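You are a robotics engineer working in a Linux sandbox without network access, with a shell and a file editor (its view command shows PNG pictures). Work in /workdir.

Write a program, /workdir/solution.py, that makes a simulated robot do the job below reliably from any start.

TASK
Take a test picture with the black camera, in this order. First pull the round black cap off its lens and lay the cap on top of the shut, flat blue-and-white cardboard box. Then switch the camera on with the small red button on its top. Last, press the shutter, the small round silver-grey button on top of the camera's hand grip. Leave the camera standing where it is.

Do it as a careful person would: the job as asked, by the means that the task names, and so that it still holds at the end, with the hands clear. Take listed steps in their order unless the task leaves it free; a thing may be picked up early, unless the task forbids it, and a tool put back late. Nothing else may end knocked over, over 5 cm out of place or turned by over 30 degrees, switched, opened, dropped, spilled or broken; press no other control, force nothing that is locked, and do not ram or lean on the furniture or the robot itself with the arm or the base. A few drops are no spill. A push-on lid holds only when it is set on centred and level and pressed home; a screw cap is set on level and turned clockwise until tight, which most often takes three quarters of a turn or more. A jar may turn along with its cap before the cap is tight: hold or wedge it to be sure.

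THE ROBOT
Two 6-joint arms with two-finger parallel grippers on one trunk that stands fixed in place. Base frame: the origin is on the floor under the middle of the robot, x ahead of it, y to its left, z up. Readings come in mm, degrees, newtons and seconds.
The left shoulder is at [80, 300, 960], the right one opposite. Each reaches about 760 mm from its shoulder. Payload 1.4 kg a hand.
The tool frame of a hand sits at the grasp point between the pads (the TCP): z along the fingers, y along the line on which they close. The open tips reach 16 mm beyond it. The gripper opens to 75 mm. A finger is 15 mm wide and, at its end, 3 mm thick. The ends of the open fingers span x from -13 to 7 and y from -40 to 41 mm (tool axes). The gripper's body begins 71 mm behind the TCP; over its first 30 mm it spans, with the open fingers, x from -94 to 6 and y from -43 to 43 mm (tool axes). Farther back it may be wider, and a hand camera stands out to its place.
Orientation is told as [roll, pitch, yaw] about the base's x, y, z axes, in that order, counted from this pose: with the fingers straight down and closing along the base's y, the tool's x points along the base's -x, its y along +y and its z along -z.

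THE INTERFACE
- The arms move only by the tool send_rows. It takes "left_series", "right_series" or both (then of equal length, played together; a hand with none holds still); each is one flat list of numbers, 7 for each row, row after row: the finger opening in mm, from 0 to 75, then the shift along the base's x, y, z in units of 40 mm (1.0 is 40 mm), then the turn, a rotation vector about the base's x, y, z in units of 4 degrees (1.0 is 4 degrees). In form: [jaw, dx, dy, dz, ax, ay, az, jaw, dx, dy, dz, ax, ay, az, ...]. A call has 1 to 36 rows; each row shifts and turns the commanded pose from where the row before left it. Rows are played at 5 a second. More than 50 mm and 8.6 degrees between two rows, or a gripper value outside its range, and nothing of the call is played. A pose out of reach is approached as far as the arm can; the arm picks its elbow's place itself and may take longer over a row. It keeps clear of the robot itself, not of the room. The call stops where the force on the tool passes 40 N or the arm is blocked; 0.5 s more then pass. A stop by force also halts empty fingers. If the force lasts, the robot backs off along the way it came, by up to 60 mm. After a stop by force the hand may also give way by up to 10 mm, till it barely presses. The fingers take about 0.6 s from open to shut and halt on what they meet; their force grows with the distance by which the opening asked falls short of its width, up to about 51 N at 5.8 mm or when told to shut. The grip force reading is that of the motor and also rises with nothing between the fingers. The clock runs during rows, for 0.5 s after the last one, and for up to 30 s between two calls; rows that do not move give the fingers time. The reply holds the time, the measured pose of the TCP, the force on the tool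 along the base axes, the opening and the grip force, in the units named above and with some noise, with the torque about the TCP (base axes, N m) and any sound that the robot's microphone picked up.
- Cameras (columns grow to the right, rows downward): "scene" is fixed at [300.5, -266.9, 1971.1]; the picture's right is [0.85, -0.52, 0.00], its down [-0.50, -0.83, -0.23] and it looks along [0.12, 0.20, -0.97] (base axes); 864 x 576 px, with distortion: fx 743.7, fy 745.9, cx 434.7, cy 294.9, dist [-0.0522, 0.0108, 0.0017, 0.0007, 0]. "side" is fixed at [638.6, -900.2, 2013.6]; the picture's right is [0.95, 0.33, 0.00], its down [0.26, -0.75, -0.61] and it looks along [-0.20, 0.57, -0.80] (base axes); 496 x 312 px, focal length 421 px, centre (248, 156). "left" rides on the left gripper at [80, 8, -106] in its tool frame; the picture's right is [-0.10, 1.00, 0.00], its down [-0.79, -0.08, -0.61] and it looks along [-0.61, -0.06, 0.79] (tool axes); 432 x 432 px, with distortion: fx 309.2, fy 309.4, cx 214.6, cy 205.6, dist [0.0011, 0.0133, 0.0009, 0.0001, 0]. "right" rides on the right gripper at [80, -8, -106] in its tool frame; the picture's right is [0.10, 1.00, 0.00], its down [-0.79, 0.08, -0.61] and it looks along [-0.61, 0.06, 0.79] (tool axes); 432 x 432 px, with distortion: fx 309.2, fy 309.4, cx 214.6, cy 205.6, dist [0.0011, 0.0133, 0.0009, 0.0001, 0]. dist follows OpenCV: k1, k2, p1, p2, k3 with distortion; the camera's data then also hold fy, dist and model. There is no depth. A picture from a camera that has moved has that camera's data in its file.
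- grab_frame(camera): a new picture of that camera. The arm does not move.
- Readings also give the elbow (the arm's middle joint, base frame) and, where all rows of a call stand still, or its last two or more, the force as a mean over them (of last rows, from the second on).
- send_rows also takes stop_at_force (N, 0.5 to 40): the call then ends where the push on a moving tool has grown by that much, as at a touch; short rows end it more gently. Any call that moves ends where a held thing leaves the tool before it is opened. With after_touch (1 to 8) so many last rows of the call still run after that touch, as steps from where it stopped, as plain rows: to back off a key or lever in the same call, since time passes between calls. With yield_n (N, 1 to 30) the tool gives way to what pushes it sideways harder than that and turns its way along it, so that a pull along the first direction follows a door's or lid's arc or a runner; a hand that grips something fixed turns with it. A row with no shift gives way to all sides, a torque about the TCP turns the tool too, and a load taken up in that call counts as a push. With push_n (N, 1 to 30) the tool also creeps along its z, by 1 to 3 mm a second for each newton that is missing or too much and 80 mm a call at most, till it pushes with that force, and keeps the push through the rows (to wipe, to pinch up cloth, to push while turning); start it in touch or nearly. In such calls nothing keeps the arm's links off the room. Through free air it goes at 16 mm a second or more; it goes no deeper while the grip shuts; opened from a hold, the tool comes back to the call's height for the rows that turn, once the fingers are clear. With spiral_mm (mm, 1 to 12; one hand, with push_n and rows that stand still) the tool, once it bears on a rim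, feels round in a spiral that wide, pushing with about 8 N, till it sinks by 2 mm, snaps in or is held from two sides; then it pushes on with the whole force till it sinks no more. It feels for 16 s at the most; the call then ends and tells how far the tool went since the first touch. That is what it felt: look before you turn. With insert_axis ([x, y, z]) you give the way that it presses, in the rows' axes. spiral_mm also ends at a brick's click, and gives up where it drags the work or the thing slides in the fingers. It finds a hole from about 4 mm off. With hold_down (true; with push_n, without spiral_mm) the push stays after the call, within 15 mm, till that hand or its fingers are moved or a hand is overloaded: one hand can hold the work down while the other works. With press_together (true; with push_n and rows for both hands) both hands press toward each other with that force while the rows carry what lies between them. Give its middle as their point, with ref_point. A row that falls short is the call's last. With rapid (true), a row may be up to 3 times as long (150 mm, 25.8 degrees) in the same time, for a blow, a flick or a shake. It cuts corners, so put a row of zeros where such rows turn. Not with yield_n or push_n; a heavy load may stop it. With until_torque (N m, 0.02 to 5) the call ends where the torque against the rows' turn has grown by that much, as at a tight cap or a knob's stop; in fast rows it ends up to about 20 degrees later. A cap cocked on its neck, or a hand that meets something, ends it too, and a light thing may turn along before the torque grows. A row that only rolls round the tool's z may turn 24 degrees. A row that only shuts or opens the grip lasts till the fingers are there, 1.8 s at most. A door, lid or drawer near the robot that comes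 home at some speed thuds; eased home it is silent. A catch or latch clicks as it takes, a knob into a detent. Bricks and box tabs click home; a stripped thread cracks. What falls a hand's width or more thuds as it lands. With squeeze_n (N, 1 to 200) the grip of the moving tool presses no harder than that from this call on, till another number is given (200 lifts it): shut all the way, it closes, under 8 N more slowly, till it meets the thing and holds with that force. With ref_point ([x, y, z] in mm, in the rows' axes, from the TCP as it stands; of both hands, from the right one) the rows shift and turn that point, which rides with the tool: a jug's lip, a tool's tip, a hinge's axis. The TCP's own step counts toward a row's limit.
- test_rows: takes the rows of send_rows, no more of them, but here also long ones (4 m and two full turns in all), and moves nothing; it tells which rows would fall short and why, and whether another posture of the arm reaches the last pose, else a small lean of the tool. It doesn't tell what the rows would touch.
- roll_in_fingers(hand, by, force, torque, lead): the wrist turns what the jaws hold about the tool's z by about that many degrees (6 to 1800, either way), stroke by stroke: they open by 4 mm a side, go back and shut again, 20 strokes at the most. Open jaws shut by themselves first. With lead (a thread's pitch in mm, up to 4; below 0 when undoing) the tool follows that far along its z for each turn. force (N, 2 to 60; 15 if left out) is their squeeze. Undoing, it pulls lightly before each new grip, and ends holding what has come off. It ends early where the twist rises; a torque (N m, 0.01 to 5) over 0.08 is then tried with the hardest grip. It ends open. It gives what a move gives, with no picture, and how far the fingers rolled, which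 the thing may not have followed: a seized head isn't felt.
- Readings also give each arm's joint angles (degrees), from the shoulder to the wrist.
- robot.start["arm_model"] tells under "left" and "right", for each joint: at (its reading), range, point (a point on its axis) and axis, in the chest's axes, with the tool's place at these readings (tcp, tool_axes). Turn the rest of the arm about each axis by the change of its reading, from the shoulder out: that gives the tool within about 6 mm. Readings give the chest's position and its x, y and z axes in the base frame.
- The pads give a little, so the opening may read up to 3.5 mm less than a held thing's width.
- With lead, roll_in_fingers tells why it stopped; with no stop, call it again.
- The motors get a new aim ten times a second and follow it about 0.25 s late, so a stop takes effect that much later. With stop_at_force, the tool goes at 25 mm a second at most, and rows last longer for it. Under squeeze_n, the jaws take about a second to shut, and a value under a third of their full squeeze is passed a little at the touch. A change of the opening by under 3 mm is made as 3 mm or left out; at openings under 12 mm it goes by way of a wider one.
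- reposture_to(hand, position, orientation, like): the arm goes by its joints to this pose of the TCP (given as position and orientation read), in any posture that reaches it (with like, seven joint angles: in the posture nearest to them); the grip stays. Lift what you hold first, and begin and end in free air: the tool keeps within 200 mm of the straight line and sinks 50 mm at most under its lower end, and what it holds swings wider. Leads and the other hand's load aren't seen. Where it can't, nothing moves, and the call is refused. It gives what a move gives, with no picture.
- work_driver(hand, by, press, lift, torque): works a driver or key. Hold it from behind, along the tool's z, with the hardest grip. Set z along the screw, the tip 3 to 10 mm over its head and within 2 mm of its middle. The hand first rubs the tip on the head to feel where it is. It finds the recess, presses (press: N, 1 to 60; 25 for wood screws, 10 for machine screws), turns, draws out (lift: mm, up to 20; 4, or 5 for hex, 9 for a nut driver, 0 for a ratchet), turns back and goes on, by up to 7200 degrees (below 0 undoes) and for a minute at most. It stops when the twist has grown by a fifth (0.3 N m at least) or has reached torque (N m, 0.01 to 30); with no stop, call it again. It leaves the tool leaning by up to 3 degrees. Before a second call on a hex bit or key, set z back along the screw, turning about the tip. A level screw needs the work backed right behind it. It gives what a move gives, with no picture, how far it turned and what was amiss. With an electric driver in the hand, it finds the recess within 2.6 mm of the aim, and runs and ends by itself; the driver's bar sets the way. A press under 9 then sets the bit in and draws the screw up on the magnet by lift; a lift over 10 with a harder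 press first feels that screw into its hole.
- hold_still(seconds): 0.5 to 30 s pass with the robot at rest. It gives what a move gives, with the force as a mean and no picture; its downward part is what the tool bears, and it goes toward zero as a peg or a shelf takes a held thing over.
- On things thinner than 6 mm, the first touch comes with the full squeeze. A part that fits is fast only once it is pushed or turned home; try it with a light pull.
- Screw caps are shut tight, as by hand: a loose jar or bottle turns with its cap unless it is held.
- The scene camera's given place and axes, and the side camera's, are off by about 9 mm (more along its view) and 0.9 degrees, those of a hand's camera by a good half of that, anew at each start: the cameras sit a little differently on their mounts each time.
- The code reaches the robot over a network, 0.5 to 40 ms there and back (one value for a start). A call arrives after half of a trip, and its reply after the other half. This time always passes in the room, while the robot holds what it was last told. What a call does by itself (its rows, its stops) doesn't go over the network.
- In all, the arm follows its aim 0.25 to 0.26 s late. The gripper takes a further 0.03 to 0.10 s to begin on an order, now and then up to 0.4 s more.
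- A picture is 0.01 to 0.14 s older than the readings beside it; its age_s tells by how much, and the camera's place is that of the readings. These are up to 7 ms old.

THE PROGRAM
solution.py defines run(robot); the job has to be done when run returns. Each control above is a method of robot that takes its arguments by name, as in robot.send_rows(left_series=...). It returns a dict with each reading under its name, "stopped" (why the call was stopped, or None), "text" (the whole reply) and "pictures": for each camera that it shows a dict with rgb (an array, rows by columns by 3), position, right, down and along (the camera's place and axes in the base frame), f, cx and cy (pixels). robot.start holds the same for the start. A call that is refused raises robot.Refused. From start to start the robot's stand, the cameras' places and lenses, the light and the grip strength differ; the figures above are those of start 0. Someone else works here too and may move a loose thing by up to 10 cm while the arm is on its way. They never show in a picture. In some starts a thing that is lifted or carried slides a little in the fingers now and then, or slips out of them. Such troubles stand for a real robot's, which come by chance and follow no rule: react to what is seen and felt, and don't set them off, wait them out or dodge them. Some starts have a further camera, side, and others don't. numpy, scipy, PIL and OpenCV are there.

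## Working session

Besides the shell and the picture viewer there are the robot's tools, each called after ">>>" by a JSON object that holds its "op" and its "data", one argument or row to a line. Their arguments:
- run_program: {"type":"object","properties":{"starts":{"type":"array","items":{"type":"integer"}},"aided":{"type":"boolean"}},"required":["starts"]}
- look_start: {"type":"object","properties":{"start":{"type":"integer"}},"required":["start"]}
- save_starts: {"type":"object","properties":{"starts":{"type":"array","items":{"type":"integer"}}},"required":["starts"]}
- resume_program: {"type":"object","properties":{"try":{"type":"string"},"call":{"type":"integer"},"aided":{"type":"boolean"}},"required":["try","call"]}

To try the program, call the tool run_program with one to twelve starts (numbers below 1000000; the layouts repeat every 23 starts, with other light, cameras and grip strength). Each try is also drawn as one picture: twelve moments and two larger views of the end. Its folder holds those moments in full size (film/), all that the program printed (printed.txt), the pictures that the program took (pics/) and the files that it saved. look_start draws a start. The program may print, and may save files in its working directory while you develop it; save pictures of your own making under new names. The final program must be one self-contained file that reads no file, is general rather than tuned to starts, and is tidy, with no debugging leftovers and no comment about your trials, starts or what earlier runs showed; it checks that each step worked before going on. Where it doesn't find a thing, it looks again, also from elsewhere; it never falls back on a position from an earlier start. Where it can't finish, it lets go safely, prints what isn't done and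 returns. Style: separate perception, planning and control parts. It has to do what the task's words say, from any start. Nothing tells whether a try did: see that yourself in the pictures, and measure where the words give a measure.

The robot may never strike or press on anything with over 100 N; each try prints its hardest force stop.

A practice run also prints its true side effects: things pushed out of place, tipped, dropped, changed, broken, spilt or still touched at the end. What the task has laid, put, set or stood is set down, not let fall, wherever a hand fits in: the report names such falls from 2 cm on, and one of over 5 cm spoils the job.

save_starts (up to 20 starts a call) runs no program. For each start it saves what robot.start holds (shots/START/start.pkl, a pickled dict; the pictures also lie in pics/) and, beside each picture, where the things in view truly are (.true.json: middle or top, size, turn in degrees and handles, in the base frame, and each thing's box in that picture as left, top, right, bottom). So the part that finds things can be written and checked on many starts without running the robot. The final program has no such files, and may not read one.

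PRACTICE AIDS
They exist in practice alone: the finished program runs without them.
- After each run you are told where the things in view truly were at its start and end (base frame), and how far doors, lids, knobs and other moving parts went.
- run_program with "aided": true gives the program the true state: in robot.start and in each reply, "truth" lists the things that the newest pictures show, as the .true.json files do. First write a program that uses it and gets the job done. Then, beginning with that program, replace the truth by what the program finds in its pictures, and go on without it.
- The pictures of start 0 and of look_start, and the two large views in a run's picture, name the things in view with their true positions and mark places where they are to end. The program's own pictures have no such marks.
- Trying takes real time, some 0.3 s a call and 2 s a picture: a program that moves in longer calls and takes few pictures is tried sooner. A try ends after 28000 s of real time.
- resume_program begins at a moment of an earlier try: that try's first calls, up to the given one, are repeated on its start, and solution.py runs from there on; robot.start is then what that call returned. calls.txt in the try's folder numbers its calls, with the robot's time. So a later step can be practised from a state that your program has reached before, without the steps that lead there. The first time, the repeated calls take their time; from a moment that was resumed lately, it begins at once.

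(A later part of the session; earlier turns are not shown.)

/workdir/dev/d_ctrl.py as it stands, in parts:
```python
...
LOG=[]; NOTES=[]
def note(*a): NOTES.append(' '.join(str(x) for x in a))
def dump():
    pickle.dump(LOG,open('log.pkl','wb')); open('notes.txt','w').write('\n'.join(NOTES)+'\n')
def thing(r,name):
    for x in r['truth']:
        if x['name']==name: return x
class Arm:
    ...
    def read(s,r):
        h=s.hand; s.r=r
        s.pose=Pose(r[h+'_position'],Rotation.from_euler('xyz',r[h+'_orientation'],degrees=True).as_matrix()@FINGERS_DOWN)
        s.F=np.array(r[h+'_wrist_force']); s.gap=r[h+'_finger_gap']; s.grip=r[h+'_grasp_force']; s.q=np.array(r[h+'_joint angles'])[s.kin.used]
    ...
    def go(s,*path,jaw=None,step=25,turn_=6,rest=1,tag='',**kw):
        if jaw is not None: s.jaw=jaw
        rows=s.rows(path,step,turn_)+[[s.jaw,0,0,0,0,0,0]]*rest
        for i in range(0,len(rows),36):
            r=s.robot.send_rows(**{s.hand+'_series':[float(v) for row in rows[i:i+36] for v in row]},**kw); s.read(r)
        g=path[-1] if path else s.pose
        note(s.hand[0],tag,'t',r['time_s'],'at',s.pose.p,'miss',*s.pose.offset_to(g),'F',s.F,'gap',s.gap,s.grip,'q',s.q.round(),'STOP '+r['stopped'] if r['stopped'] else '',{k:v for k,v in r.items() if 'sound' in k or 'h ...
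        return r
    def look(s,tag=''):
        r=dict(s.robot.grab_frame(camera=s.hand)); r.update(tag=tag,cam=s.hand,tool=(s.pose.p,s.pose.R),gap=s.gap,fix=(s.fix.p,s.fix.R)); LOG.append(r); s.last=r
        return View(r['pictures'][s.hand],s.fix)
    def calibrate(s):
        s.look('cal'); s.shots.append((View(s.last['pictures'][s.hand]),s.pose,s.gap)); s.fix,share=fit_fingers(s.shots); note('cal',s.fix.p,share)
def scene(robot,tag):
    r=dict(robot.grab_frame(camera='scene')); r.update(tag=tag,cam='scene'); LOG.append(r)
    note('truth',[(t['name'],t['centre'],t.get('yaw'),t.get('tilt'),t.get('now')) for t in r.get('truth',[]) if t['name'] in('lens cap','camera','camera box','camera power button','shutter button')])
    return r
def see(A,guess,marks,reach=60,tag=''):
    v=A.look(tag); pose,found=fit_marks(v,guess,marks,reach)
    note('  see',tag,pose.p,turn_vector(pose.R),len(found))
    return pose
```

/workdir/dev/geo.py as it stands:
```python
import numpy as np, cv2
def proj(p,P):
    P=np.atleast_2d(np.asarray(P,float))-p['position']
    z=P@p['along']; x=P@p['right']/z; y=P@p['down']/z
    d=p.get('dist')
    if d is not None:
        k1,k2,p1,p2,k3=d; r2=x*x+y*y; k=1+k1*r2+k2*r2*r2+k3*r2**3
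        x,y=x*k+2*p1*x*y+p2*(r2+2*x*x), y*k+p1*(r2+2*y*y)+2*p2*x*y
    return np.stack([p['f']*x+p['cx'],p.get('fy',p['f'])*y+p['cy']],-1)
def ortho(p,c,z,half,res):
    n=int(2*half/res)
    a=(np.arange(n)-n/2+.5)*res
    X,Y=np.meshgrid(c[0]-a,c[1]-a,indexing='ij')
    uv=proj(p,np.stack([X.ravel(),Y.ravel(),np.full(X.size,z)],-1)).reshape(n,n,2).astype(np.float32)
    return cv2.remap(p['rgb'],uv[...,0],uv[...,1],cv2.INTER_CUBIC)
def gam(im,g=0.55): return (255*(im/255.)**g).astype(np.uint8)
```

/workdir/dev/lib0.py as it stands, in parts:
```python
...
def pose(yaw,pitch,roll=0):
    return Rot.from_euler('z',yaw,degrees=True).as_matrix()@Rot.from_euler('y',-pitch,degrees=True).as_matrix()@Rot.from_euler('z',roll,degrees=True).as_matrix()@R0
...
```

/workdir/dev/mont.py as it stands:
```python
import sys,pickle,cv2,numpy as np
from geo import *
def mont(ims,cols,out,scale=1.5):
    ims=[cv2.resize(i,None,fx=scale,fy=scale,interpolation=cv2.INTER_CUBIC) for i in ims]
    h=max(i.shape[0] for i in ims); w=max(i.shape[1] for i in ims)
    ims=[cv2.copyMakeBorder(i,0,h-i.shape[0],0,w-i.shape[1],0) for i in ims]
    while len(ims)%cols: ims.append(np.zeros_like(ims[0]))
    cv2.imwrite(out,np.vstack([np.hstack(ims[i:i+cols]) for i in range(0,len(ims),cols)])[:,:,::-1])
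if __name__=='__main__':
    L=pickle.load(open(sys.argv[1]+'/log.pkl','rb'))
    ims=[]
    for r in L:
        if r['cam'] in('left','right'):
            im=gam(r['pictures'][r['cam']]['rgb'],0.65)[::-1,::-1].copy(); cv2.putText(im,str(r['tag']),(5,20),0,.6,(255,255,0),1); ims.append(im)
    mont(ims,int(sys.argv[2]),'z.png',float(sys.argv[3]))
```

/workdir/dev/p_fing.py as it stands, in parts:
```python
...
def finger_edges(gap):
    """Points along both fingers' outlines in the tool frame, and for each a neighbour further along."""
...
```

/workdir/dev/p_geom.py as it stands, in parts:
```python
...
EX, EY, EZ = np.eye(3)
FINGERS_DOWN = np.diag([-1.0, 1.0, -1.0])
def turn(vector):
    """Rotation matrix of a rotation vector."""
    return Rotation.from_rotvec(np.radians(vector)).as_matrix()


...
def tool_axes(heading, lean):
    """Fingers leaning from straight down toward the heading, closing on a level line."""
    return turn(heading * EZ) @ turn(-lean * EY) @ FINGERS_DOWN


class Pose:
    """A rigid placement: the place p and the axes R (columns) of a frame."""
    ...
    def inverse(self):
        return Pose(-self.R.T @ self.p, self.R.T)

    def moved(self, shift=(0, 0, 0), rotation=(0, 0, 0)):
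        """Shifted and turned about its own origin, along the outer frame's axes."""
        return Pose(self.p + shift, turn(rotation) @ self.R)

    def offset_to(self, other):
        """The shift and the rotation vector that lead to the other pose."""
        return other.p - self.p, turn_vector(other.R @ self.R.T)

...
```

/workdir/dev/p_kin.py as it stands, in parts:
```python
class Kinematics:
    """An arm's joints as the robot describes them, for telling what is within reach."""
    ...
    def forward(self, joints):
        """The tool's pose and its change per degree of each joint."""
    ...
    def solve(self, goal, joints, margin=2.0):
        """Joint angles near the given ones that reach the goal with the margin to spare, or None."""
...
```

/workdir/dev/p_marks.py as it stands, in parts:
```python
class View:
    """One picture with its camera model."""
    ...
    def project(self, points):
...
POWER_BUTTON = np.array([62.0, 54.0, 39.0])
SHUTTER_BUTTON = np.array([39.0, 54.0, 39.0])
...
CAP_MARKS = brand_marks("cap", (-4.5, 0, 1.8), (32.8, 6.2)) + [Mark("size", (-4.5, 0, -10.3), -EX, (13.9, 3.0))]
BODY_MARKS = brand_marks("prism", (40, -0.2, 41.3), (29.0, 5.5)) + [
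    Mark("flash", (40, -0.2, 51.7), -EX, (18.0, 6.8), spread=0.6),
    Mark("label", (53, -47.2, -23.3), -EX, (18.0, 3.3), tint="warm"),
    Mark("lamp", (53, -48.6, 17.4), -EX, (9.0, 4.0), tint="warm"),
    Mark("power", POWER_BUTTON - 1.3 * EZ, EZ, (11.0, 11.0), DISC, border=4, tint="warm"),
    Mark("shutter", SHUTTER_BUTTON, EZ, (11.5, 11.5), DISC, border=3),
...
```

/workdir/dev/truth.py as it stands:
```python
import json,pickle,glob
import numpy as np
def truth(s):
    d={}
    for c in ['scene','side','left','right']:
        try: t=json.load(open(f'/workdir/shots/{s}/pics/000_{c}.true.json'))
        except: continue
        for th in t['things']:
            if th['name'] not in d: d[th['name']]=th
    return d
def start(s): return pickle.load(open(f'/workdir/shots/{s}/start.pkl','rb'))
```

View /workdir/start0/pics/000_scene.png

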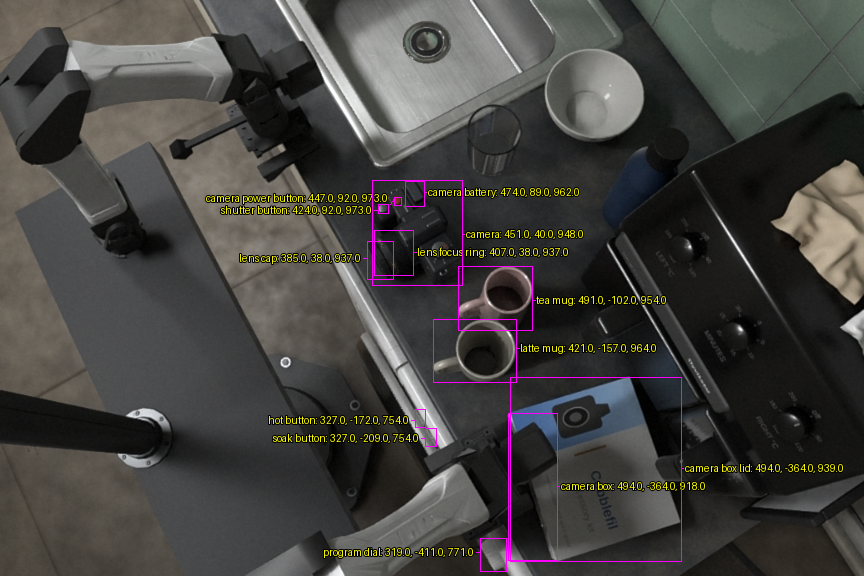

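```bash
cd /workdir; ls runs/007_start2 runs/007_start2/film; cat runs/007_start2/notes.txt | cut -c1-260 | head -30; python3 -c "
import sys; sys.path.insert(0,'dev')
from truth import *
t=truth(0)
for k,v in t.items():
    if any(w in k for w in ['cam','cap','shutter','lens','box','focus','dial']): print(k,v)
"
```

```text
runs/007_start2:
calls.txt
film
film.png
log.pkl
notes.txt
pics
printed.txt
solution.py

runs/007_start2/film:
00_0s.png
01_6s.png
02_13s.png
03_13s.png
04_19s.png
05_24s.png
06_24s.png
07_27s.png
08_33s.png
09_40s.png
10_41s.png
11_41s.png
l  t 3.4 at [ 329.   249.9 1090.2] miss [ 1.   0.1 -0.2] [-0.1 -0.3  0.2] F [2.2 0.9 2.8] gap 74.9 0.0 q [ 15. -26. 107.  55. 101.  11.]  
cal [ 2.  -0.2 -2.5] 0.9476744186046512
l  t 6.3 at [ 456.1   39.8 1058. ] miss [-0.2 -1.9 -2.7] [ 0.7  0.5 -0.9] F [-4.4  3.  -2.3] gap 0.0 43.0 q [ 30.  18.  73.  47.  77. -14.]  
  see far [439.7 -20.8 944.5] [-1.5 -3.3 -2.2] 8
l  t 7.9 at [ 494.8  -15.1 1052.2] miss [-0.  -0.2 -1.2] [ 0.2 -0.1  0.6] F [-4.2  2.6 -1.5] gap 0.0 42.7 q [ 33.  32.  56.  48.  77. -15.]  
  see mid [438.8 -20.4 944.2] [-2.7 -2.6 -2.1] 4
l  t 9.8 at [ 497.   -15.6 1021. ] miss [-0.9  1.9  6.9] [-1.2 -0.3  0.4] F [ 4.8 -3.5  3.5] gap 0.0 43.0 q [ 33.  31.  63.  42.  77. -15.]  
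  see near [440.3 -21.4 942.6] [-2.1 -3.1 -2.1] 5
  tip [64.5  0.4 60. ]
l hold t 12.8 at [ 510.1  -30.8 1014.9] miss [-13.1  15.2   6.1] [5.9 6.5 1.2] F [ 1.7 -1.4  5.4] gap 0.0 43.3 q [ 33.  28.  75.  25.  75. -14.]  
 : [[1.0, 0.0, 0.0], [0.0, 1.0, 0.0], [0.0, 0.0, 1.0]]
  see held [443.9 -24.9 940.6] [-1.7 -3.9 -1.7] 5
  tip [ 76.5 -12.5  55.1]
truth [('camera box', [544.0, -414.0, 918.0], -104.0, 0, None), ('camera power button', [501.0, 38.0, 973.0], None, None, -0.0), ('shutter button', [478.0, 38.0, 973.0], None, None, -0.0), ('camera', [505.0, -14.0, 948.0], -89.0, 0, None), ('lens cap', [440.0,
r  t 17.4 at [ 354.5  -74.4 1028.9] miss [ 0.5  2.4 -1.9] [ 0.1 -0.3 -0.3] F [-0.4 -2.6  0.3] gap 74.9 0.1 q [ 49.  -4. 107.  40. 125.  36.]  
r  t 19.1 at [371.6  -8.9 954.5] miss [-3.  -3.1 -3.1] [-1.2  0.5  0.4] F [ 0.8 -1.   2.8] gap 74.9 0.1 q [ 60.   8. 126.  -9. 144.  31.]  
cal [3.  3.8 0.3] 0.6453488372093024
  see far [445.4 -22.6 932. ] [-4.6  0.5 -0.1] 8
r  t 20.6 at [394.6 -25.4 931.8] miss [4.4 3.2 5. ] [ 1.3 -0.4  0.2] F [-2.6 -2.9  0.5] gap 74.9 0.1 q [ 56.  13. 126. -12. 142.  23.]  
  see mid [448.2 -22.5 931.4] [-4.7  0.9 -0.6] 6
r  t 22.5 at [418.2 -22.  936.4] miss [ 0.7  0.1 -0.2] [ 0.1 -0.  -0.3] F [-2.4 -3.  -0.3] gap 74.9 0.1 q [ 53.  15. 122. -14. 140.  22.]  
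  see near [448.4 -22.4 931.3] [-4.2  0.8 -0.9] 6
r  t 24.2 at [436.5 -21.3 936. ] miss [ 0.6 -0.6 -0.2] [-0.   0.1  0. ] F [-2.6 -2.   1.1] gap 74.9 0.0 q [ 51.  17. 120. -15. 138.  21.]  
  see at [447.5 -22.  931.4] [-3.9  0.4 -0.6] 5
  error [-0.4 -0.2 -0.2] [ 0.3 -0.2  0.3]
r grip t 26.9 at [437.1 -21.  936. ] miss [0. 0. 0.] [0. 0. 0.] F [-3.9 -3.1  0.3] gap 58.5 20.9 q [ 51.  17. 119. -15. 139.  20.]  
  see gripped [447.3 -21.7 931.4] [-4.   0.5 -0.7] 5
truth [('camera box', [544.0, -414.0, 918.0], -104.0, 0, None), ('camera power button', [501.0, 38.0, 973.0], None, None, -0.0), ('shutter button', [478.0, 38.0, 973.0], None, None, -0.0), ('lens cap', [440.0, -16.0, 937.0], -89.0, 90, None), ('camera', [505.0
r pull t 28.6 at [435.6 -19.4 936.3] miss [-2.5 -1.6 -0.3] [-0.  -0.  -0.3] F [-1.   0.2  0.4] gap 58.5 20.8 q [ 51.  17. 119. -15. 139.  21.]  
    L [ 511.5  -33.6 1011.3] [ 0.  -1.   9.2]
lens focus ring {'name': 'lens focus ring', 'centre': [407.0, 38.0, 937.0], 'handles': [[412.0, 38.0, 937.0]], 'moves': 'turns', 'axis': [-1.0, 0.0, 0.0], 'pivot': [424.0, 38.0, 937.0], 'now': 0.0, 'shut_open': [0.0, 90.0], 'box': [374, 230, 413, 275]}
camera box {'name': 'camera box', 'centre': [494.0, -364.0, 918.0], 'size': [204.0, 176.0, 37.0], 'yaw': -104.0, 'tilt': 0, 'foot_top_z': [900.0, 937.0], 'box': [508, 413, 557, 560]}
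camera power button {'name': 'camera power button', 'centre': [447.0, 92.0, 973.0], 'handles': [[447.0, 92.0, 976.0]], 'moves': 'slides', 'axis': [0.0, 0.0, -1.0], 'now': -0.0, 'shut_open': [0.0, 2.0], 'box': [394, 197, 401, 205]}
shutter button {'name': 'shutter button', 'centre': [424.0, 92.0, 973.0], 'handles': [[424.0, 92.0, 976.0]], 'moves': 'slides', 'axis': [0.0, 0.0, -1.0], 'now': -0.0, 'shut_open': [0.0, 2.0], 'box': [378, 204, 388, 213]}
program dial {'name': 'program dial', 'centre': [319.0, -411.0, 771.0], 'handles': [[317.0, -411.0, 771.0]], 'moves': 'turns', 'axis': [1.0, 0.0, 0.0], 'pivot': [329.0, -411.0, 771.0], 'now': 0.0, 'shut_open': [0.0, 324.0], 'box': [480, 538, 506, 571]}
camera box lid {'name': 'camera box lid', 'centre': [494.0, -364.0, 939.0], 'handles': [[410.0, -343.0, 939.0]], 'moves': 'turns', 'axis': [0.24, 0.97, 0.0], 'pivot': [579.0, -385.0, 939.0], 'now': -0.0, 'shut_open': [0.0, 150.0], 'box': [510, 377, 681, 561]}
lens cap {'name': 'lens cap', 'centre': [385.0, 38.0, 937.0], 'size': [59.0, 59.0, 9.0], 'yaw': -90.0, 'tilt': 90, 'foot_top_z': [907.0, 966.0], 'box': [367, 241, 393, 279]}
camera battery {'name': 'camera battery', 'centre': [474.0, 89.0, 962.0], 'size': [30.0, 15.0, 40.0], 'yaw': -90.0, 'tilt': 0, 'foot_top_z': [942.0, 982.0], 'box': [405, 181, 424, 206]}
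camera {'name': 'camera', 'centre': [451.0, 40.0, 948.0], 'size': [151.0, 82.0, 96.0], 'yaw': -90.0, 'tilt': 0, 'foot_top_z': [900.0, 996.0], 'box': [372, 180, 462, 285]}
```

```bash
cd /workdir/dev; cat > e6.py <<'EOF'
LEAN=70
TIP=np.array([5.5,0,15.7])
def run(robot):
  try: run2(robot)
  finally: dump()
def tr(r,*names): note('   ',[(t['name'],t['centre'],t.get('yaw'),t.get('tilt'),t.get('now')) for t in r['truth'] if t['name'] in names])
def run2(robot):
    cam=Pose(thing(robot.start,'lens cap')['centre']); box=np.array(thing(robot.start,'camera box')['centre'])
    L=Arm(robot,'left'); M=CAP_MARKS+BODY_MARKS
    REC=[]; LOG.append({'cam':'rec','rec':REC,'start':{k:v for k,v in robot.start.items() if k!='pictures'}})
    send=robot.send_rows
    class W:
        def __getattr__(s,k): return getattr(robot,k)
        def send_rows(s,**kw):
            r=send(**kw); REC.append((kw,{k:v for k,v in r.items() if k not in('pictures','truth')})); return r
    L.robot=W()
    Rl=tool_axes(-50,42); hold=Pose(np.array([60,0,58])-Rl@TIP,Rl)
    L.go(Pose([290,300,1000],tool_axes(0,0)),Pose([330,250,1090],tool_axes(0,45)),rest=3); L.calibrate()
    L.go(cam@hold.moved([-40,45,45]),jaw=0,rest=3); cl=see(L,cam,M,tag='far')
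    L.go(cl@hold.moved([0,0,30]),rest=3); cl=see(L,cl,M,20,tag='mid')
    L.go(cl@hold.moved([0,0,8]),step=6,rest=3); cl=see(L,cl,M,20,tag='near'); note('  tip',cl.inverse()(L.pose(TIP)))
    h=turn(-50*EZ)@EX
    for k in range(10):
        L.go(L.pose.moved(-3.5*EZ-(2.5*h if k>1 else 0)),step=2,rest=3,tag='press'); cl=see(L,cl,M,20,tag='p'); note('  tip',cl.inverse()(L.pose(TIP)))
    for k in range(4):
        L.go(L.pose.moved(10*EZ+(7*h if k<3 else 0)),step=3,rest=3,tag='lift'); cl=see(L,cl,M,20,tag='p'); note('  tip',cl.inverse()(L.pose(TIP)))
    scene(robot,'end')
EOF
cat p_geom.py p_marks.py p_fing.py p_kin.py d_ctrl.py e6.py > ../solution.py
```

```text
(no output)
```

>>> {"op": "run_program", "data": {
  "starts": [2],
  "aided": true
}}

```text
start 2: the program ran to its end; ended at 40 s after 37 calls; force stops 0; side effects: none; picture: runs/008_start2/film.png
truly, at the start (base frame, mm): lens focus ring middle [457.0, -12.0, 937.0], turned to 0.0 degrees (shut 0.0, open 90.0); camera box middle [544.0, -414.0, 918.0], turned -104.0 degrees; camera power button middle [497.0, 42.0, 973.0], slid to -0.0 (shut 0.0, open 2.0); shutter button middle [474.0, 42.0, 973.0], slid to -0.0 (shut 0.0, open 2.0); rinse button middle [377.0, -296.0, 754.0], slid to -0.0 (shut 0.0, open 2.0); start button middle [377.0, -339.0, 756.0], slid to -0.0 (shut 0.0, open 2.0); soak button middle [377.0, -259.0, 754.0], slid to -0.0 (shut 0.0, open 2.0); hot button middle [377.0, -222.0, 754.0], slid to -0.0 (shut 0.0, open 2.0); program dial middle [369.0, -461.0, 771.0], turned to 0.0 degrees (shut 0.0, open 324.0); latte mug middle [471.0, -207.0, 964.0], turned 166.0 degrees; camera box lid middle [544.0, -414.0, 939.0], turned to -0.0 degrees (shut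 0.0, open 150.0); tea mug middle [541.0, -152.0, 954.0], turned 167.0 degrees; soap drawer middle [442.0, -46.0, 791.0], slid to 0.0 (shut 0.0, open 190.0); lens cap middle [435.0, -12.0, 937.0], turned -90.0 degrees; mode dial middle [512.0, -54.0, 978.0], turned to 0.0 degrees (shut 0.0, open 200.0); camera battery middle [524.0, 39.0, 962.0], turned -90.0 degrees
truly, at the end (base frame, mm): lens focus ring middle [457.0, -12.0, 937.0], turned to 0.0 degrees (shut 0.0, open 90.0); camera box middle [544.0, -414.0, 918.0], turned -104.0 degrees; camera power button middle [497.0, 42.0, 973.0], slid to -0.0 (shut 0.0, open 2.0); shutter button middle [474.0, 42.0, 973.0], slid to -0.0 (shut 0.0, open 2.0); mode dial middle [512.0, -54.0, 978.0], turned to 0.0 degrees (shut 0.0, open 200.0); camera battery middle [525.0, 39.0, 962.0], turned -90.0 degrees; camera middle [501.0, -10.0, 948.0], turned -90.0 degrees; lens cap middle [435.0, -12.0, 937.0], turned -90.0 degrees; rinse button middle [377.0, -296.0, 754.0], slid to -0.0 (shut 0.0, open 2.0); start button middle [377.0, -339.0, 756.0], slid to -0.0 (shut 0.0, open 2.0); soak button middle [377.0, -259.0, 754.0], slid to -0.0 (shut 0.0, open 2.0); hot button middle [377.0, -222.0, 754.0], slid to -0.0 (shut 0.0, open 2.0); tea mug middle [541.0, -152.0, 954.0], turned 167.0 degrees; program dial middle [369.0, -461.0, 771.0], turned to 0.0 degrees (shut 0.0, open 324.0); tumbler middle [670.0, 60.0, 946.0], turned -90.0 degrees; latte mug middle [471.0, -207.0, 964.0], turned 166.0 degrees
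truly, parts that move: lens focus ring turns from 0 (shut) to 90 (open) degrees: 0 at the start, 0 to 0 on the way, 0 at the end; camera power button slides from 0 (shut) to 2 (open) mm: -0 at the start, -0 to -0 on the way, -0 at the end; shutter button slides from 0 (shut) to 2 (open) mm: -0 at the start, -0 to -0 on the way, -0 at the end; rinse button slides from 0 (shut) to 2 (open) mm: -0 at the start, -0 to -0 on the way, -0 at the end; start button slides from 0 (shut) to 2 (open) mm: -0 at the start, -0 to -0 on the way, -0 at the end; soak button slides from 0 (shut) to 2 (open) mm: -0 at the start, -0 to -0 on the way, -0 at the end; hot button slides from 0 (shut) to 2 (open) mm: -0 at the start, -0 to -0 on the way, -0 at the end; program dial turns from 0 (shut) to 324 (open) degrees: 0 at the start, 0 to 0 on the way, 0 at the end
```

```bash
cd /workdir; cat runs/008_start2/notes.txt | grep -v '  see' | cut -c1-200; cd dev; cat > t_k.py <<'EOF'
exec(open('p_geom.py').read()); exec(open('p_kin.py').read())
import pickle,sys
np.set_printoptions(precision=2,suppress=True,linewidth=200)
L=pickle.load(open(sys.argv[1]+'/log.pkl','rb'))
rec=[r for r in L if r['cam']=='rec'][0]
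st=rec['start']; kin=Kinematics(st,'left')
def pose(r): return Pose(r['left_position'],Rotation.from_euler('xyz',r['left_orientation'],degrees=True).as_matrix()@FINGERS_DOWN)
aim=pose(st)
for kw,r in rec['rec']:
    for row in np.array(kw['left_series']).reshape(-1,7): aim=aim.moved(row[1:4]*40,row[4:]*4)
    q=np.array(r['left_joint angles'])[kin.used]; P=pose(r)
    t,J=kin.forward(q)
    dq=np.linalg.solve(J,np.concatenate(P.offset_to(aim)))
    W=np.r_[r['left_wrist_force'],r['left_ft_torque']]
    Jm=np.vstack([J[:3]*57.2958/1000,J[3:]])
    tau=Jm.T@W
    print(np.array(r['left_wrist_force']),'dq',dq,'tau',tau,'K',(-tau/np.radians(dq)).round())
EOF
python3 t_k.py ../runs/008_start2
```

```text
l  t 3.8 at [ 329.4  250.7 1090. ] miss [ 0.6 -0.7  0. ] [ 0.1 -0.5  0.2] F [2.2 0.9 2.7] gap 74.9 0.0 q [ 15. -26. 107.  55. 100.  11.]  
cal [ 1.8 -0.2 -2.4] 0.9302325581395349
l  t 7.1 at [ 449.7   37.7 1058.5] miss [ 1.2  0.2 -3.2] [ 0.7  0.8 -0.6] F [-2.9  2.6 -1.1] gap 0.0 43.0 q [ 31.  17.  75.  47.  78. -14.]  
l  t 9.1 at [ 489.8  -13.4 1050.9] miss [ 0.1 -1.6  0.4] [-0.   0.1  0.2] F [-5.9  3.7 -3.6] gap 0.0 43.4 q [ 34.  30.  59.  47.  78. -14.]  
l  t 11.2 at [ 491.4  -15.8 1025.5] miss [-0.3  1.   2.1] [-0.9 -0.1  0. ] F [ 2.  -0.5  2.4] gap 0.0 42.6 q [ 34.  30.  65.  42.  78. -14.]  
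  tip [60.4  1.5 64.6]
l press t 13.0 at [ 492.2  -16.5 1021.4] miss [-0.8  0.7  0.6] [ 0.3 -0.1  0.3] F [ 2.4 -1.8  1.8] gap 0.0 43.4 q [ 33.  30.  66.  41.  77. -14.]  
  tip [60.4  0.1 60.7]
l press t 14.8 at [ 493.2  -17.2 1020.5] miss [-1.   0.7 -2.6] [ 0.2  0.4 -0. ] F [ 3.5 -3.2  4.2] gap 0.0 42.9 q [ 33.  30.  66.  40.  77. -14.]  
  tip [61.2 -0.7 59.9]
l press t 16.7 at [ 493.   -17.  1020.4] miss [-1.4  1.7 -3.4] [ 0.3  0.4 -0. ] F [ 4.5 -2.5  4.6] gap 0.0 43.1 q [ 33.  29.  67.  39.  77. -14.]  
  tip [61.4 -0.6 59.9]
l press t 18.7 at [ 492.9  -16.3 1020.5] miss [-1.5  1.2 -3.6] [0.5 0.7 0. ] F [ 3.9 -2.2  4.3] gap 0.0 43.4 q [ 33.  28.  69.  37.  77. -14.]  
  tip [61.5 -0.5 59.6]
l press t 20.7 at [ 492.7  -16.  1020.4] miss [-1.4  1.6 -3.4] [ 0.4  0.6 -0. ] F [ 3.1 -2.9  4.6] gap 0.0 43.2 q [ 33.  28.  71.  35.  77. -14.]  
  tip [61.1 -0.4 59.9]
l press t 22.7 at [ 492.7  -15.8 1020.3] miss [-1.6  1.7 -3.4] [0.5 0.6 0.1] F [ 3.3 -2.8  4.4] gap 0.0 42.9 q [ 33.  27.  73.  34.  77. -14.]  
  tip [61.5 -0.8 59.9]
l press t 24.7 at [ 493.8  -16.5 1020.1] miss [-2.7  2.6 -3.3] [0.7 0.9 0.1] F [ 3.3 -2.9  6. ] gap 0.0 43.0 q [ 33.  26.  74.  32.  77. -14.]  
  tip [62.9 -1.6 59.6]
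l press t 26.7 at [ 493.1  -15.6 1020.2] miss [-0.9  1.  -3.6] [0.4 0.5 0. ] F [ 4.1 -2.4  6.8] gap 0.0 43.2 q [ 33.  25.  76.  30.  77. -14.]  
  tip [62.4 -0.8 59.9]
l press t 28.7 at [ 493.7  -15.2 1019.6] miss [-2.2  1.5 -2.9] [ 0.5  0.6 -0. ] F [ 2.9 -3.3  5.8] gap 0.0 43.0 q [ 33.  25.  77.  29.  77. -14.]  
  tip [63.  -0.3 59.7]
l press t 30.7 at [ 493.4  -14.7 1019.8] miss [-1.3  1.4 -3.7] [ 0.4  0.6 -0. ] F [ 3.3 -2.4  5.9] gap 0.0 43.4 q [ 33.  24.  79.  27.  77. -14.]  
  tip [63.5 -0.  59.8]
l lift t 33.1 at [ 490.5  -14.1 1019.9] miss [ 7.4 -6.   9.9] [-1.3 -2.   0.1] F [-4.2  3.1  0.2] gap 0.0 43.3 q [ 33.  25.  76.  31.  77. -14.]  
  tip [59.8  2.1 60.1]
l lift t 35.5 at [ 491.2  -15.5 1020. ] miss [ 3.8 -4.   9.9] [-1.1 -1.7  0.1] F [-4.9  3.6 -1.8] gap 0.0 42.8 q [ 33.  27.  71.  36.  77. -14.]  
  tip [60.7  1.5 59.8]
l lift t 37.8 at [ 494.2  -18.2 1021.6] miss [ 1.5 -2.7  8.4] [-1.2 -1.2 -0.2] F [-5.5  4.2 -2.4] gap 0.0 43.3 q [ 33.  30.  66.  40.  77. -14.]  
  tip [63.3 -0.2 61.2]
l lift t 40.0 at [ 493.5  -17.4 1032.1] miss [ 0.7 -0.8 -0.5] [ 0.  -0.1  0.1] F [-4.9  3.3 -2.6] gap 0.0 43.3 q [ 33.  30.  63.  43.  77. -14.]  
  tip [62.6 -0.3 72. ]
truth [('camera box', [544.0, -414.0, 918.0], -104.0, 0, None), ('camera power button', [497.0, 42.0, 973.0], None, None, -0.0), ('shutter button', [474.0, 42.0, 973.0], None, None, -0.0), ('camera', 
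[2.2 0.9 2.7] dq [ 0.38 -0.25  0.4  -0.57  0.52  0.27] tau [-0.35 -0.38 -1.14 -0.69  0.24 -0.04] K [ 52. -87. 163. -69. -26.   8.]
[-2.9  2.6 -1.1] dq [-0.13  0.84 -0.65  0.42 -0.32 -0.52] tau [-0.26  0.05  0.93  0.86  0.06  0.04] K [-119.   -3.   81. -117.   10.    4.]
[-5.9  3.7 -3.6] dq [ 0.05  1.34 -1.75  1.01 -0.11 -0.2 ] tau [ 0.18  1.2   2.32  1.88 -0.01  0.14] K [-193.  -51.   76. -106.   -6.   39.]
[ 2.  -0.5  2.4] dq [-0.24  0.49 -0.51 -0.02 -0.77  0.06] tau [-0.4  -1.05 -1.18 -0.66  0.11 -0.08] K [  -96.   124.  -134. -1523.     8.    74.]
[ 2.4 -1.8  1.8] dq [-0.09  0.29 -0.42  0.17 -0.24  0.14] tau [-0.   -0.67 -1.12 -0.77  0.03 -0.03] K [  -0.  131. -151.  265.    7.   12.]
[ 3.5 -3.2  4.2] dq [-0.1   0.31 -0.09  0.25 -0.27  0.11] tau [ 0.25 -1.79 -2.31 -1.42 -0.05 -0.04] K [  135.   327. -1466.   332.   -11.    21.]
[ 4.5 -2.5  4.6] dq [-0.19  0.17  0.61  0.23 -0.33 -0.01] tau [-0.32 -1.94 -2.53 -1.54  0.07 -0.09] K [-100.  648.  236.  388.   12. -700.]
[ 3.9 -2.2  4.3] dq [-0.2   0.4   0.62  0.85 -0.34 -0.02] tau [-0.32 -1.86 -2.36 -1.4   0.11 -0.06] K [ -90.  269.  219.   95.   19. -221.]
[ 3.1 -2.9  4.6] dq [-0.27  0.48  0.83  1.3  -0.36 -0.11] tau [ 0.26 -2.03 -2.44 -1.38 -0.08 -0.03] K [ 55. 243. 168.  61. -12. -18.]
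[ 3.3 -2.8  4.4] dq [-0.3   0.57  0.96  1.9  -0.27 -0.14] tau [ 0.1  -1.9  -2.39 -1.36  0.01 -0.01] K [ 19. 190. 142.  41.   2.  -6.]
[ 3.3 -2.9  6. ] dq [-0.32  0.56  1.01  3.01 -0.12 -0.2 ] tau [ 0.19 -2.8  -3.13 -1.68 -0.13 -0.  ] K [ 35. 287. 178.  32. -61.  -1.]
[ 4.1 -2.4  6.8] dq [-0.33  0.7   1.22  3.27 -0.02 -0.25] tau [-0.28 -3.15 -3.51 -1.85  0.05 -0.07] K [-49. 258. 165.  32. 116. -15.]
[ 2.9 -3.3  5.8] dq [-0.31  0.68  1.35  4.    0.04 -0.36] tau [ 0.47 -2.68 -3.06 -1.63 -0.16  0.  ] K [ 86. 226. 130.  23. 241.   1.]
[ 3.3 -2.4  5.9] dq [-0.37  0.78  1.52  4.49  0.   -0.43] tau [-0.01 -2.71 -3.06 -1.59 -0.04 -0.04] K [  -1.  199.  115.   20. 3542.   -5.]
[-4.2  3.1  0.2] dq [-0.23  1.29  0.12  2.98  0.17 -0.24] tau [ 0.01 -0.48  0.79  0.91 -0.08  0.04] K [   2.   21. -371.  -17.   28.    9.]
[-4.9  3.6 -1.8] dq [-0.03  1.01 -0.49  1.8   0.42 -0.03] tau [ 0.04  0.48  1.69  1.37 -0.09  0.06] K [ 63. -28. 198. -44.  13. 114.]
[-5.5  4.2 -2.4] dq [ 0.    0.35 -0.44  0.69  0.07  0.08] tau [-0.02  0.77  2.02  1.66 -0.06  0.05] K [ 442. -126.  261. -138.   46.  -36.]
[-4.9  3.3 -2.6] dq [ 0.07  0.58 -0.68  0.66  0.22  0.14] tau [ 0.18  0.83  1.83  1.45 -0.07 -0.  ] K [-142.  -82.  154. -127.   18.    1.]
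```

```bash
cd /workdir/dev; cat > e7.py <<'EOF'
LEAN=70
TIP=np.array([5.5,0,15.7])
K=np.array([80,80,80,10,10,10.])
def run(robot):
  try: run2(robot)
  finally: dump()
def tr(r,*names): note('   ',[(t['name'],t['centre'],t.get('yaw'),t.get('tilt'),t.get('now')) for t in r['truth'] if t['name'] in names])
def loaded(A,q,F):
    t,J=A.kin.forward(q); Jm=np.vstack([J[:3]*57.2958/1000,J[3:]])
    tau=Jm.T@np.r_[F,np.cross(t.R@TIP/1000,F)]
    return A.kin.forward(q+np.degrees(tau/K))[0]
def load(A,q,F0,F1,n=2,rest=2,tag='',**kw):
    ps=[loaded(A,q,F0+(F1-F0)*k/n) for k in range(n+1)]
    rows=[]
    for a,b in zip(ps,ps[1:]):
        d,w=a.offset_to(b); rows.append([A.jaw,*(d/40),*(w/4)])
    rows+=[[A.jaw,0,0,0,0,0,0]]*rest
    r=A.robot.send_rows(**{A.hand+'_series':[float(v) for row in rows for v in row]},**kw); A.read(r)
    note(tag,F1,'at',A.pose.p,'F',A.F,'q',A.q,r['stopped'],r.get('heard'))
    return r
def run2(robot):
    cam=Pose(thing(robot.start,'lens cap')['centre']); box=np.array(thing(robot.start,'camera box')['centre'])
    L=Arm(robot,'left'); M=CAP_MARKS+BODY_MARKS
    L.go(Pose([290,300,1000],tool_axes(0,0)),Pose([330,250,1090],tool_axes(0,45)),rest=3); L.calibrate()
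    Rl=tool_axes(-28,38)
    cl=cam; first=True
    for B,name in((POWER_BUTTON,'camera power button'),(SHUTTER_BUTTON,'shutter button')):
        hold=Pose(B-Rl@TIP,Rl)
        if first: L.go(cam@hold.moved([-40,20,55]),jaw=0,rest=3); cl=see(L,cam,M,tag='far'); first=False
        L.go(cl@hold.moved([0,0,30]),rest=3); cl=see(L,cl,M,20,tag='mid')
        L.go(cl@hold.moved([0,0,12]),step=6,rest=3); cl=see(L,cl,M,20,tag='near'); note('  tip',cl.inverse()(L.pose(TIP))-B)
        L.go(cl@hold.moved([0,0,2]),step=4,rest=3); cl=see(L,cl,M,20,tag='near'); note('  tip',cl.inverse()(L.pose(TIP))-B)
        q=L.q.copy()
        for k in range(8):
            load(L,q,-EZ*k,-EZ*(k+1),tag='press'); cl=see(L,cl,M,20,tag='p'); note('  tip',cl.inverse()(L.pose(TIP))-B); tr(L.last,name,'camera')
        scene(robot,'pressed')
        load(L,q,-EZ*8,EZ*0,n=4,tag='release'); cl=see(L,cl,M,20,tag='p'); note('  tip',cl.inverse()(L.pose(TIP))-B); tr(L.last,name,'camera')
        L.go(cl@hold.moved([0,0,45]),step=10,rest=3); cl=see(L,cl,M,20,tag='up'); tr(L.last,name,'camera')
        scene(robot,'after'); r=dict(robot.grab_frame(camera='side')); r.update(cam='side',tag='after'); LOG.append(r)
    L.go(cam@hold.moved([-60,60,75]),rest=3); L.look('end'); scene(robot,'end')
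EOF
cat p_geom.py p_marks.py p_fing.py p_kin.py d_ctrl.py e7.py > ../solution.py
```

```text
(no output)
```

>>> {"op": "run_program", "data": {
  "starts": [2],
  "aided": true
}}

```text
start 2: the program ran to its end; ended at 55 s after 65 calls; force stops 0; side effects: none; picture: runs/009_start2/film.png
truly, at the start (base frame, mm): lens focus ring middle [457.0, -12.0, 937.0], turned to 0.0 degrees (shut 0.0, open 90.0); camera box middle [544.0, -414.0, 918.0], turned -104.0 degrees; camera power button middle [497.0, 42.0, 973.0], slid to -0.0 (shut 0.0, open 2.0); shutter button middle [474.0, 42.0, 973.0], slid to -0.0 (shut 0.0, open 2.0); rinse button middle [377.0, -296.0, 754.0], slid to -0.0 (shut 0.0, open 2.0); start button middle [377.0, -339.0, 756.0], slid to -0.0 (shut 0.0, open 2.0); soak button middle [377.0, -259.0, 754.0], slid to -0.0 (shut 0.0, open 2.0); hot button middle [377.0, -222.0, 754.0], slid to -0.0 (shut 0.0, open 2.0); program dial middle [369.0, -461.0, 771.0], turned to 0.0 degrees (shut 0.0, open 324.0); latte mug middle [471.0, -207.0, 964.0], turned 166.0 degrees; camera box lid middle [544.0, -414.0, 939.0], turned to -0.0 degrees (shut 0.0, open 150.0); tea mug middle [541.0, -152.0, 954.0], turned 167.0 degrees; soap drawer middle [442.0, -46.0, 791.0], slid to 0.0 (shut 0.0, open 190.0); lens cap middle [435.0, -12.0, 937.0], turned -90.0 degrees; mode dial middle [512.0, -54.0, 978.0], turned to 0.0 degrees (shut 0.0, open 200.0); camera battery middle [524.0, 39.0, 962.0], turned -90.0 degrees
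truly, at the end (base frame, mm): lens focus ring middle [457.0, -12.0, 937.0], turned to 0.0 degrees (shut 0.0, open 90.0); camera box middle [544.0, -414.0, 918.0], turned -104.0 degrees; camera power button middle [497.0, 42.0, 973.0], slid to -0.0 (shut 0.0, open 2.0); shutter button middle [474.0, 42.0, 973.0], slid to -0.0 (shut 0.0, open 2.0); rinse button middle [377.0, -296.0, 754.0], slid to -0.0 (shut 0.0, open 2.0); start button middle [377.0, -339.0, 756.0], slid to -0.0 (shut 0.0, open 2.0); soak button middle [377.0, -259.0, 754.0], slid to -0.0 (shut 0.0, open 2.0); camera battery middle [524.0, 39.0, 962.0], turned -90.0 degrees; lens cap middle [435.0, -12.0, 937.0], turned -90.0 degrees; hot button middle [377.0, -222.0, 754.0], slid to -0.0 (shut 0.0, open 2.0); camera middle [501.0, -10.0, 948.0], turned -90.0 degrees; mode dial middle [512.0, -54.0, 978.0], turned to 0.0 degrees (shut 0.0, open 200.0); program dial middle [369.0, -461.0, 771.0], turned to 0.0 degrees (shut 0.0, open 324.0); latte mug middle [471.0, -207.0, 964.0], turned 166.0 degrees; camera box lid middle [544.0, -414.0, 939.0], turned to -0.0 degrees (shut 0.0, open 150.0); tumbler middle [670.0, 60.0, 946.0], turned -90.0 degrees
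truly, parts that move: lens focus ring turns from 0 (shut) to 90 (open) degrees: 0 at the start, 0 to 0 on the way, 0 at the end; camera power button slides from 0 (shut) to 2 (open) mm: -0 at the start, -0 to -0 on the way, -0 at the end; shutter button slides from 0 (shut) to 2 (open) mm: -0 at the start, -0 to 2 on the way, -0 at the end; rinse button slides from 0 (shut) to 2 (open) mm: -0 at the start, -0 to -0 on the way, -0 at the end; start button slides from 0 (shut) to 2 (open) mm: -0 at the start, -0 to -0 on the way, -0 at the end; soak button slides from 0 (shut) to 2 (open) mm: -0 at the start, -0 to -0 on the way, -0 at the end; hot button slides from 0 (shut) to 2 (open) mm: -0 at the start, -0 to -0 on the way, -0 at the end; program dial turns from 0 (shut) to 324 (open) degrees: 0 at the start, 0 to 0 on the way, 0 at the end
```

```bash
cd /workdir; cat runs/009_start2/notes.txt | grep -v '  see' | cut -c1-170 | sed -e "s/None, None, //" | grep -v '^truth' 
```

```text
l  t 3.8 at [ 329.4  250.7 1090. ] miss [ 0.6 -0.7  0. ] [ 0.1 -0.5  0.2] F [2.2 0.9 2.7] gap 74.9 0.0 q [ 15. -26. 107.  55. 100.  11.]  
cal [ 1.8 -0.2 -2.4] 0.9302325581395349
l  t 7.1 at [ 452.1   66.2 1050.1] miss [ 0.2 -1.7 -3.3] [ 0.4  0.9 -0.7] F [-2.9  2.6 -0.9] gap 0.0 43.0 q [32. 16. 76. 49. 93.  3.]  
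l  t 9.2 at [ 491.2   38.6 1028.3] miss [ 2.5 -1.8  2.6] [-0.3 -0.6 -0.3] F [-5.7  3.2 -3.2] gap 0.0 43.4 q [31. 25. 69. 45. 91.  1.]  
l  t 11.3 at [ 498.9   32.4 1013.5] miss [-3.1  2.5 -3.4] [0.2 0.7 0.4] F [ 1.3 -0.2  2.4] gap 0.0 42.6 q [32. 26. 73. 39. 91.  1.]  
  tip [ 4.3 -1.8 14.8]
l  t 13.4 at [498.4  33.2 998.4] miss [-2.9  0.7  2. ] [-0.  -0.1 -0.1] F [ 4.2 -2.9  2.9] gap 0.0 43.4 q [32. 26. 76. 36. 91.  1.]  
  tip [ 3.1 -1.  -0.5]
press [-0. -0. -1.] at [498.2  33.1 998. ] F [-0.5 -0.6  1.3] q [31.5 25.5 76.3 36.4 90.5  0.5] None None
  tip [ 3.1 -1.1 -0.5]
    [('camera power button', [497.0, 42.0, 973.0], -0.0), ('camera', [501.0, -10.0, 948.0], -90.0, 0, None)]
press [-0. -0. -2.] at [498.   33.  997.8] F [ 3.5 -2.5  5.4] q [31.5 25.4 76.7 36.1 90.5  0.5] None None
  tip [ 3.  -1.  -0.4]
    [('camera power button', [497.0, 42.0, 973.0], -0.0), ('camera', [501.0, -10.0, 948.0], -90.0, 0, None)]
press [-0. -0. -3.] at [497.9  33.3 997.5] F [-0.4  0.5  2.5] q [31.5 25.4 76.7 36.1 90.5  0.5] None None
  tip [ 3.2 -1.  -0.3]
    [('camera power button', [497.0, 42.0, 973.0], -0.0), ('camera', [501.0, -10.0, 948.0], -90.0, 0, None)]
press [-0. -0. -4.] at [497.6  32.8 996.9] F [ 2.7 -1.8  5.3] q [31.5 25.4 76.7 36.1 90.5  0.5] None None
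  tip [ 3.2 -1.3 -0.7]
    [('camera power button', [497.0, 42.0, 973.0], -0.0), ('camera', [501.0, -10.0, 948.0], -90.0, 0, None)]
press [-0. -0. -5.] at [497.3  32.5 996.6] F [ 1.9 -1.3  6. ] q [31.6 25.4 76.7 36.1 90.5  0.5] None None
  tip [ 3.3 -1.4 -0.7]
    [('camera power button', [497.0, 42.0, 973.0], -0.0), ('camera', [501.0, -10.0, 948.0], -90.0, 0, None)]
press [-0. -0. -6.] at [497.1  32.8 996.2] F [-1.8  1.8  3.8] q [31.6 25.5 76.8 36.2 90.5  0.5] None None
  tip [ 3.1 -1.1 -0.5]
    [('camera power button', [497.0, 42.0, 973.0], -0.0), ('camera', [501.0, -10.0, 948.0], -90.0, 0, None)]
press [-0. -0. -7.] at [497.1  32.7 996. ] F [ 1.7 -1.1  7. ] q [31.6 25.5 76.8 36.2 90.4  0.3] None None
  tip [ 3.  -1.1 -0.4]
    [('camera power button', [497.0, 42.0, 973.0], -0.0), ('camera', [501.0, -10.0, 948.0], -90.0, 0, None)]
press [-0. -0. -8.] at [497.3  33.6 995.5] F [ 1.3 -0.3  7. ] q [31.4 25.5 76.8 36.2 90.4  0.4] None None
  tip [ 3.1 -1.  -0.5]
    [('camera power button', [497.0, 42.0, 973.0], -0.0), ('camera', [501.0, -10.0, 948.0], -90.0, 0, None)]
release [0. 0. 0.] at [498.   32.7 998.4] F [-2.8  1.1 -1.7] q [31.5 25.3 76.7 36.  90.5  0.3] None None
  tip [ 3.1 -1.3 -0.1]
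    [('camera power button', [497.0, 42.0, 973.0], -0.0), ('camera', [501.0, -10.0, 948.0], -90.0, 0, None)]
l  t 30.2 at [ 490.8   36.5 1043.3] miss [ 1.8 -1.1 -0. ] [-0.2 -0.2  0.1] F [-4.1  1.9 -2.9] gap 0.0 43.1 q [32. 25. 66. 47. 91.  1.]  
    [('camera power button', [497.0, 42.0, 973.0], -0.0), ('camera', [501.0, -10.0, 948.0], -90.0, 0, None)]
l  t 31.8 at [ 473.2   33.7 1018.3] miss [-0.9  2.3  8.7] [-0.7 -1.3  0.3] F [ 5.6 -3.3  2.3] gap 0.0 43.0 q [33. 22. 75. 42. 92.  2.]  
l  t 33.5 at [ 470.    37.6 1012.9] miss [-0.1 -0.4 -1.4] [ 0.3  0.1 -0.1] F [ 5.1 -3.2  2.6] gap 0.0 42.7 q [33. 19. 82. 37. 92.  3.]  
  tip [ 0.6 -0.5 13. ]
l  t 35.5 at [ 469.1   38.  1002.8] miss [ 0.9 -0.3 -1. ] [ 0.3  0.2 -0. ] F [ 4.4 -3.   1.1] gap 0.0 42.7 q [33. 19. 84. 35. 92.  3.]  
  tip [-0.2  0.2  2.9]
press [-0. -0. -1.] at [ 468.8   38.4 1002.3] F [ 0.6  0.2 -0.7] q [33.1 18.9 84.8 34.5 92.3  3. ] None None
  tip [-0.3  0.8  2.8]
    [('shutter button', [474.0, 42.0, 973.0], -0.0), ('camera', [501.0, -10.0, 948.0], -90.0, 0, None)]
press [-0. -0. -2.] at [ 467.6   38.9 1001.1] F [ 0.2 -0.4  1.3] q [33.2 18.9 84.8 34.8 92.3  3. ] None None
  tip [-1.4  1.5  1.9]
    [('shutter button', [474.0, 42.0, 973.0], 0.5), ('camera', [501.0, -10.0, 948.0], -90.0, 0, None)]
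press [-0. -0. -3.] at [ 467.    39.5 1000.5] F [ 2.9 -1.8  2.5] q [33.1 18.9 84.9 35.  92.3  3. ] None click
  tip [-2.3  2.   1.5]
    [('shutter button', [474.0, 42.0, 972.0], 1.0), ('camera', [501.0, -10.0, 948.0], -90.0, 0, None)]
press [-0. -0. -4.] at [466.3  40.4 998.7] F [ 1.  -0.6  2.6] q [33.1 18.9 85.1 35.  92.3  3. ] None None
  tip [-3.1  2.7 -0. ]
    [('shutter button', [474.0, 42.0, 971.0], 2.0), ('camera', [501.0, -10.0, 948.0], -90.0, 0, None)]
press [-0. -0. -5.] at [465.8  40.  998.4] F [-0.8  0.8  2.1] q [33.2 18.8 85.2 34.9 92.3  3. ] None None
  tip [-3.   2.7  0.1]
    [('shutter button', [474.0, 42.0, 971.0], 2.0), ('camera', [501.0, -10.0, 948.0], -90.0, 0, None)]
press [-0. -0. -6.] at [465.3  39.6 998.2] F [ 1.3 -0.8  4. ] q [33.2 18.8 85.3 35.  92.3  3. ] None None
  tip [-3.3  2.4  0. ]
    [('shutter button', [474.0, 42.0, 971.0], 2.0), ('camera', [501.0, -10.0, 948.0], -90.0, 0, None)]
press [-0. -0. -7.] at [465.4  40.1 997.7] F [-1.1  1.1  2.9] q [33.2 18.8 85.3 35.  92.3  3. ] None None
  tip [-3.4  2.6  0.1]
    [('shutter button', [474.0, 42.0, 971.0], 2.0), ('camera', [501.0, -10.0, 948.0], -90.0, 0, None)]
press [-0. -0. -8.] at [465.7  40.7 997.4] F [ 3.1 -1.8  6.1] q [33.1 18.8 85.3 35.  92.3  3. ] None None
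  tip [-3.4  2.6  0.1]
    [('shutter button', [474.0, 42.0, 971.0], 2.0), ('camera', [501.0, -10.0, 948.0], -90.0, 0, None)]
release [0. 0. 0.] at [ 466.5   40.2 1001.8] F [-0.5  0.5 -0.8] q [33.2 18.6 85.1 34.9 92.5  3. ] None None
  tip [-3.3  2.4  1.9]
    [('shutter button', [474.0, 42.0, 973.0], 0.3), ('camera', [501.0, -10.0, 948.0], -90.0, 0, None)]
l  t 52.4 at [ 468.2   39.2 1053.4] miss [-0.6 -0.2 -8.3] [ 0.9  1.2 -0.2] F [-4.3  3.3 -2.9] gap 0.0 42.8 q [33. 19. 73. 45. 92.  3.]  
    [('shutter button', [474.0, 42.0, 973.0], -0.0), ('camera', [501.0, -10.0, 948.0], -90.0, 0, None)]
l  t 54.6 at [ 412.6   98.9 1062.5] miss [-3.3  5.6  4.3] [-0.4 -0.6  0.2] F [ 1.6 -2.2  0.9] gap 0.0 43.0 q [30.  6. 84. 52. 91.  1.]  
```

```bash
cd /workdir/dev; cat > v1.py <<'EOF'
exec(open('p_geom.py').read()); exec(open('p_marks.py').read()); exec(open('p_fing.py').read())
import pickle,sys
from mont import mont
from geo import gam
L=pickle.load(open(sys.argv[1]+'/log.pkl','rb'))
H=[r for r in L if r['cam']=='left']
print([(i,r['tag']) for i,r in enumerate(H)])
ims=[]
for i in map(int,sys.argv[2].split(',')):
    r=H[i]; v=View(r['pictures']['left'],Pose(*r['fix'])); tool=Pose(*r['tool'])
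    c=v.project(tool([5.5,0,15.7])).round().astype(int)
    s=5;h=60
    im=cv2.copyMakeBorder(gam(r['pictures']['left']['rgb'],0.6),h,h,h,h,0)[c[1]:c[1]+2*h,c[0]:c[0]+2*h]
    im=cv2.resize(im,None,fx=s,fy=s,interpolation=cv2.INTER_CUBIC)
    for p in v.project(tool(finger_edges(r['gap'])[0])):
        cv2.circle(im,tuple(((p-c+h+.5)*s).round().astype(int)),1,(0,255,0),-1)
    ims.append(im[::-1,::-1])
mont(ims,3,'z.png',0.8)
EOF
python3 v1.py ../runs/009_start2 2,3,4,16,17,24
```

```text
[(0, 'cal'), (1, 'far'), (2, 'mid'), (3, 'near'), (4, 'near'), (5, 'p'), (6, 'p'), (7, 'p'), (8, 'p'), (9, 'p'), (10, 'p'), (11, 'p'), (12, 'p'), (13, 'p'), (14, 'up'), (15, 'mid'), (16, 'near'), (17, 'near'), (18, 'p'), (19, 'p'), (20, 'p'), (21, 'p'), (22, 'p'), (23, 'p'), (24, 'p'), (25, 'p'), (26, 'p'), (27, 'up'), (28, 'end')]
```

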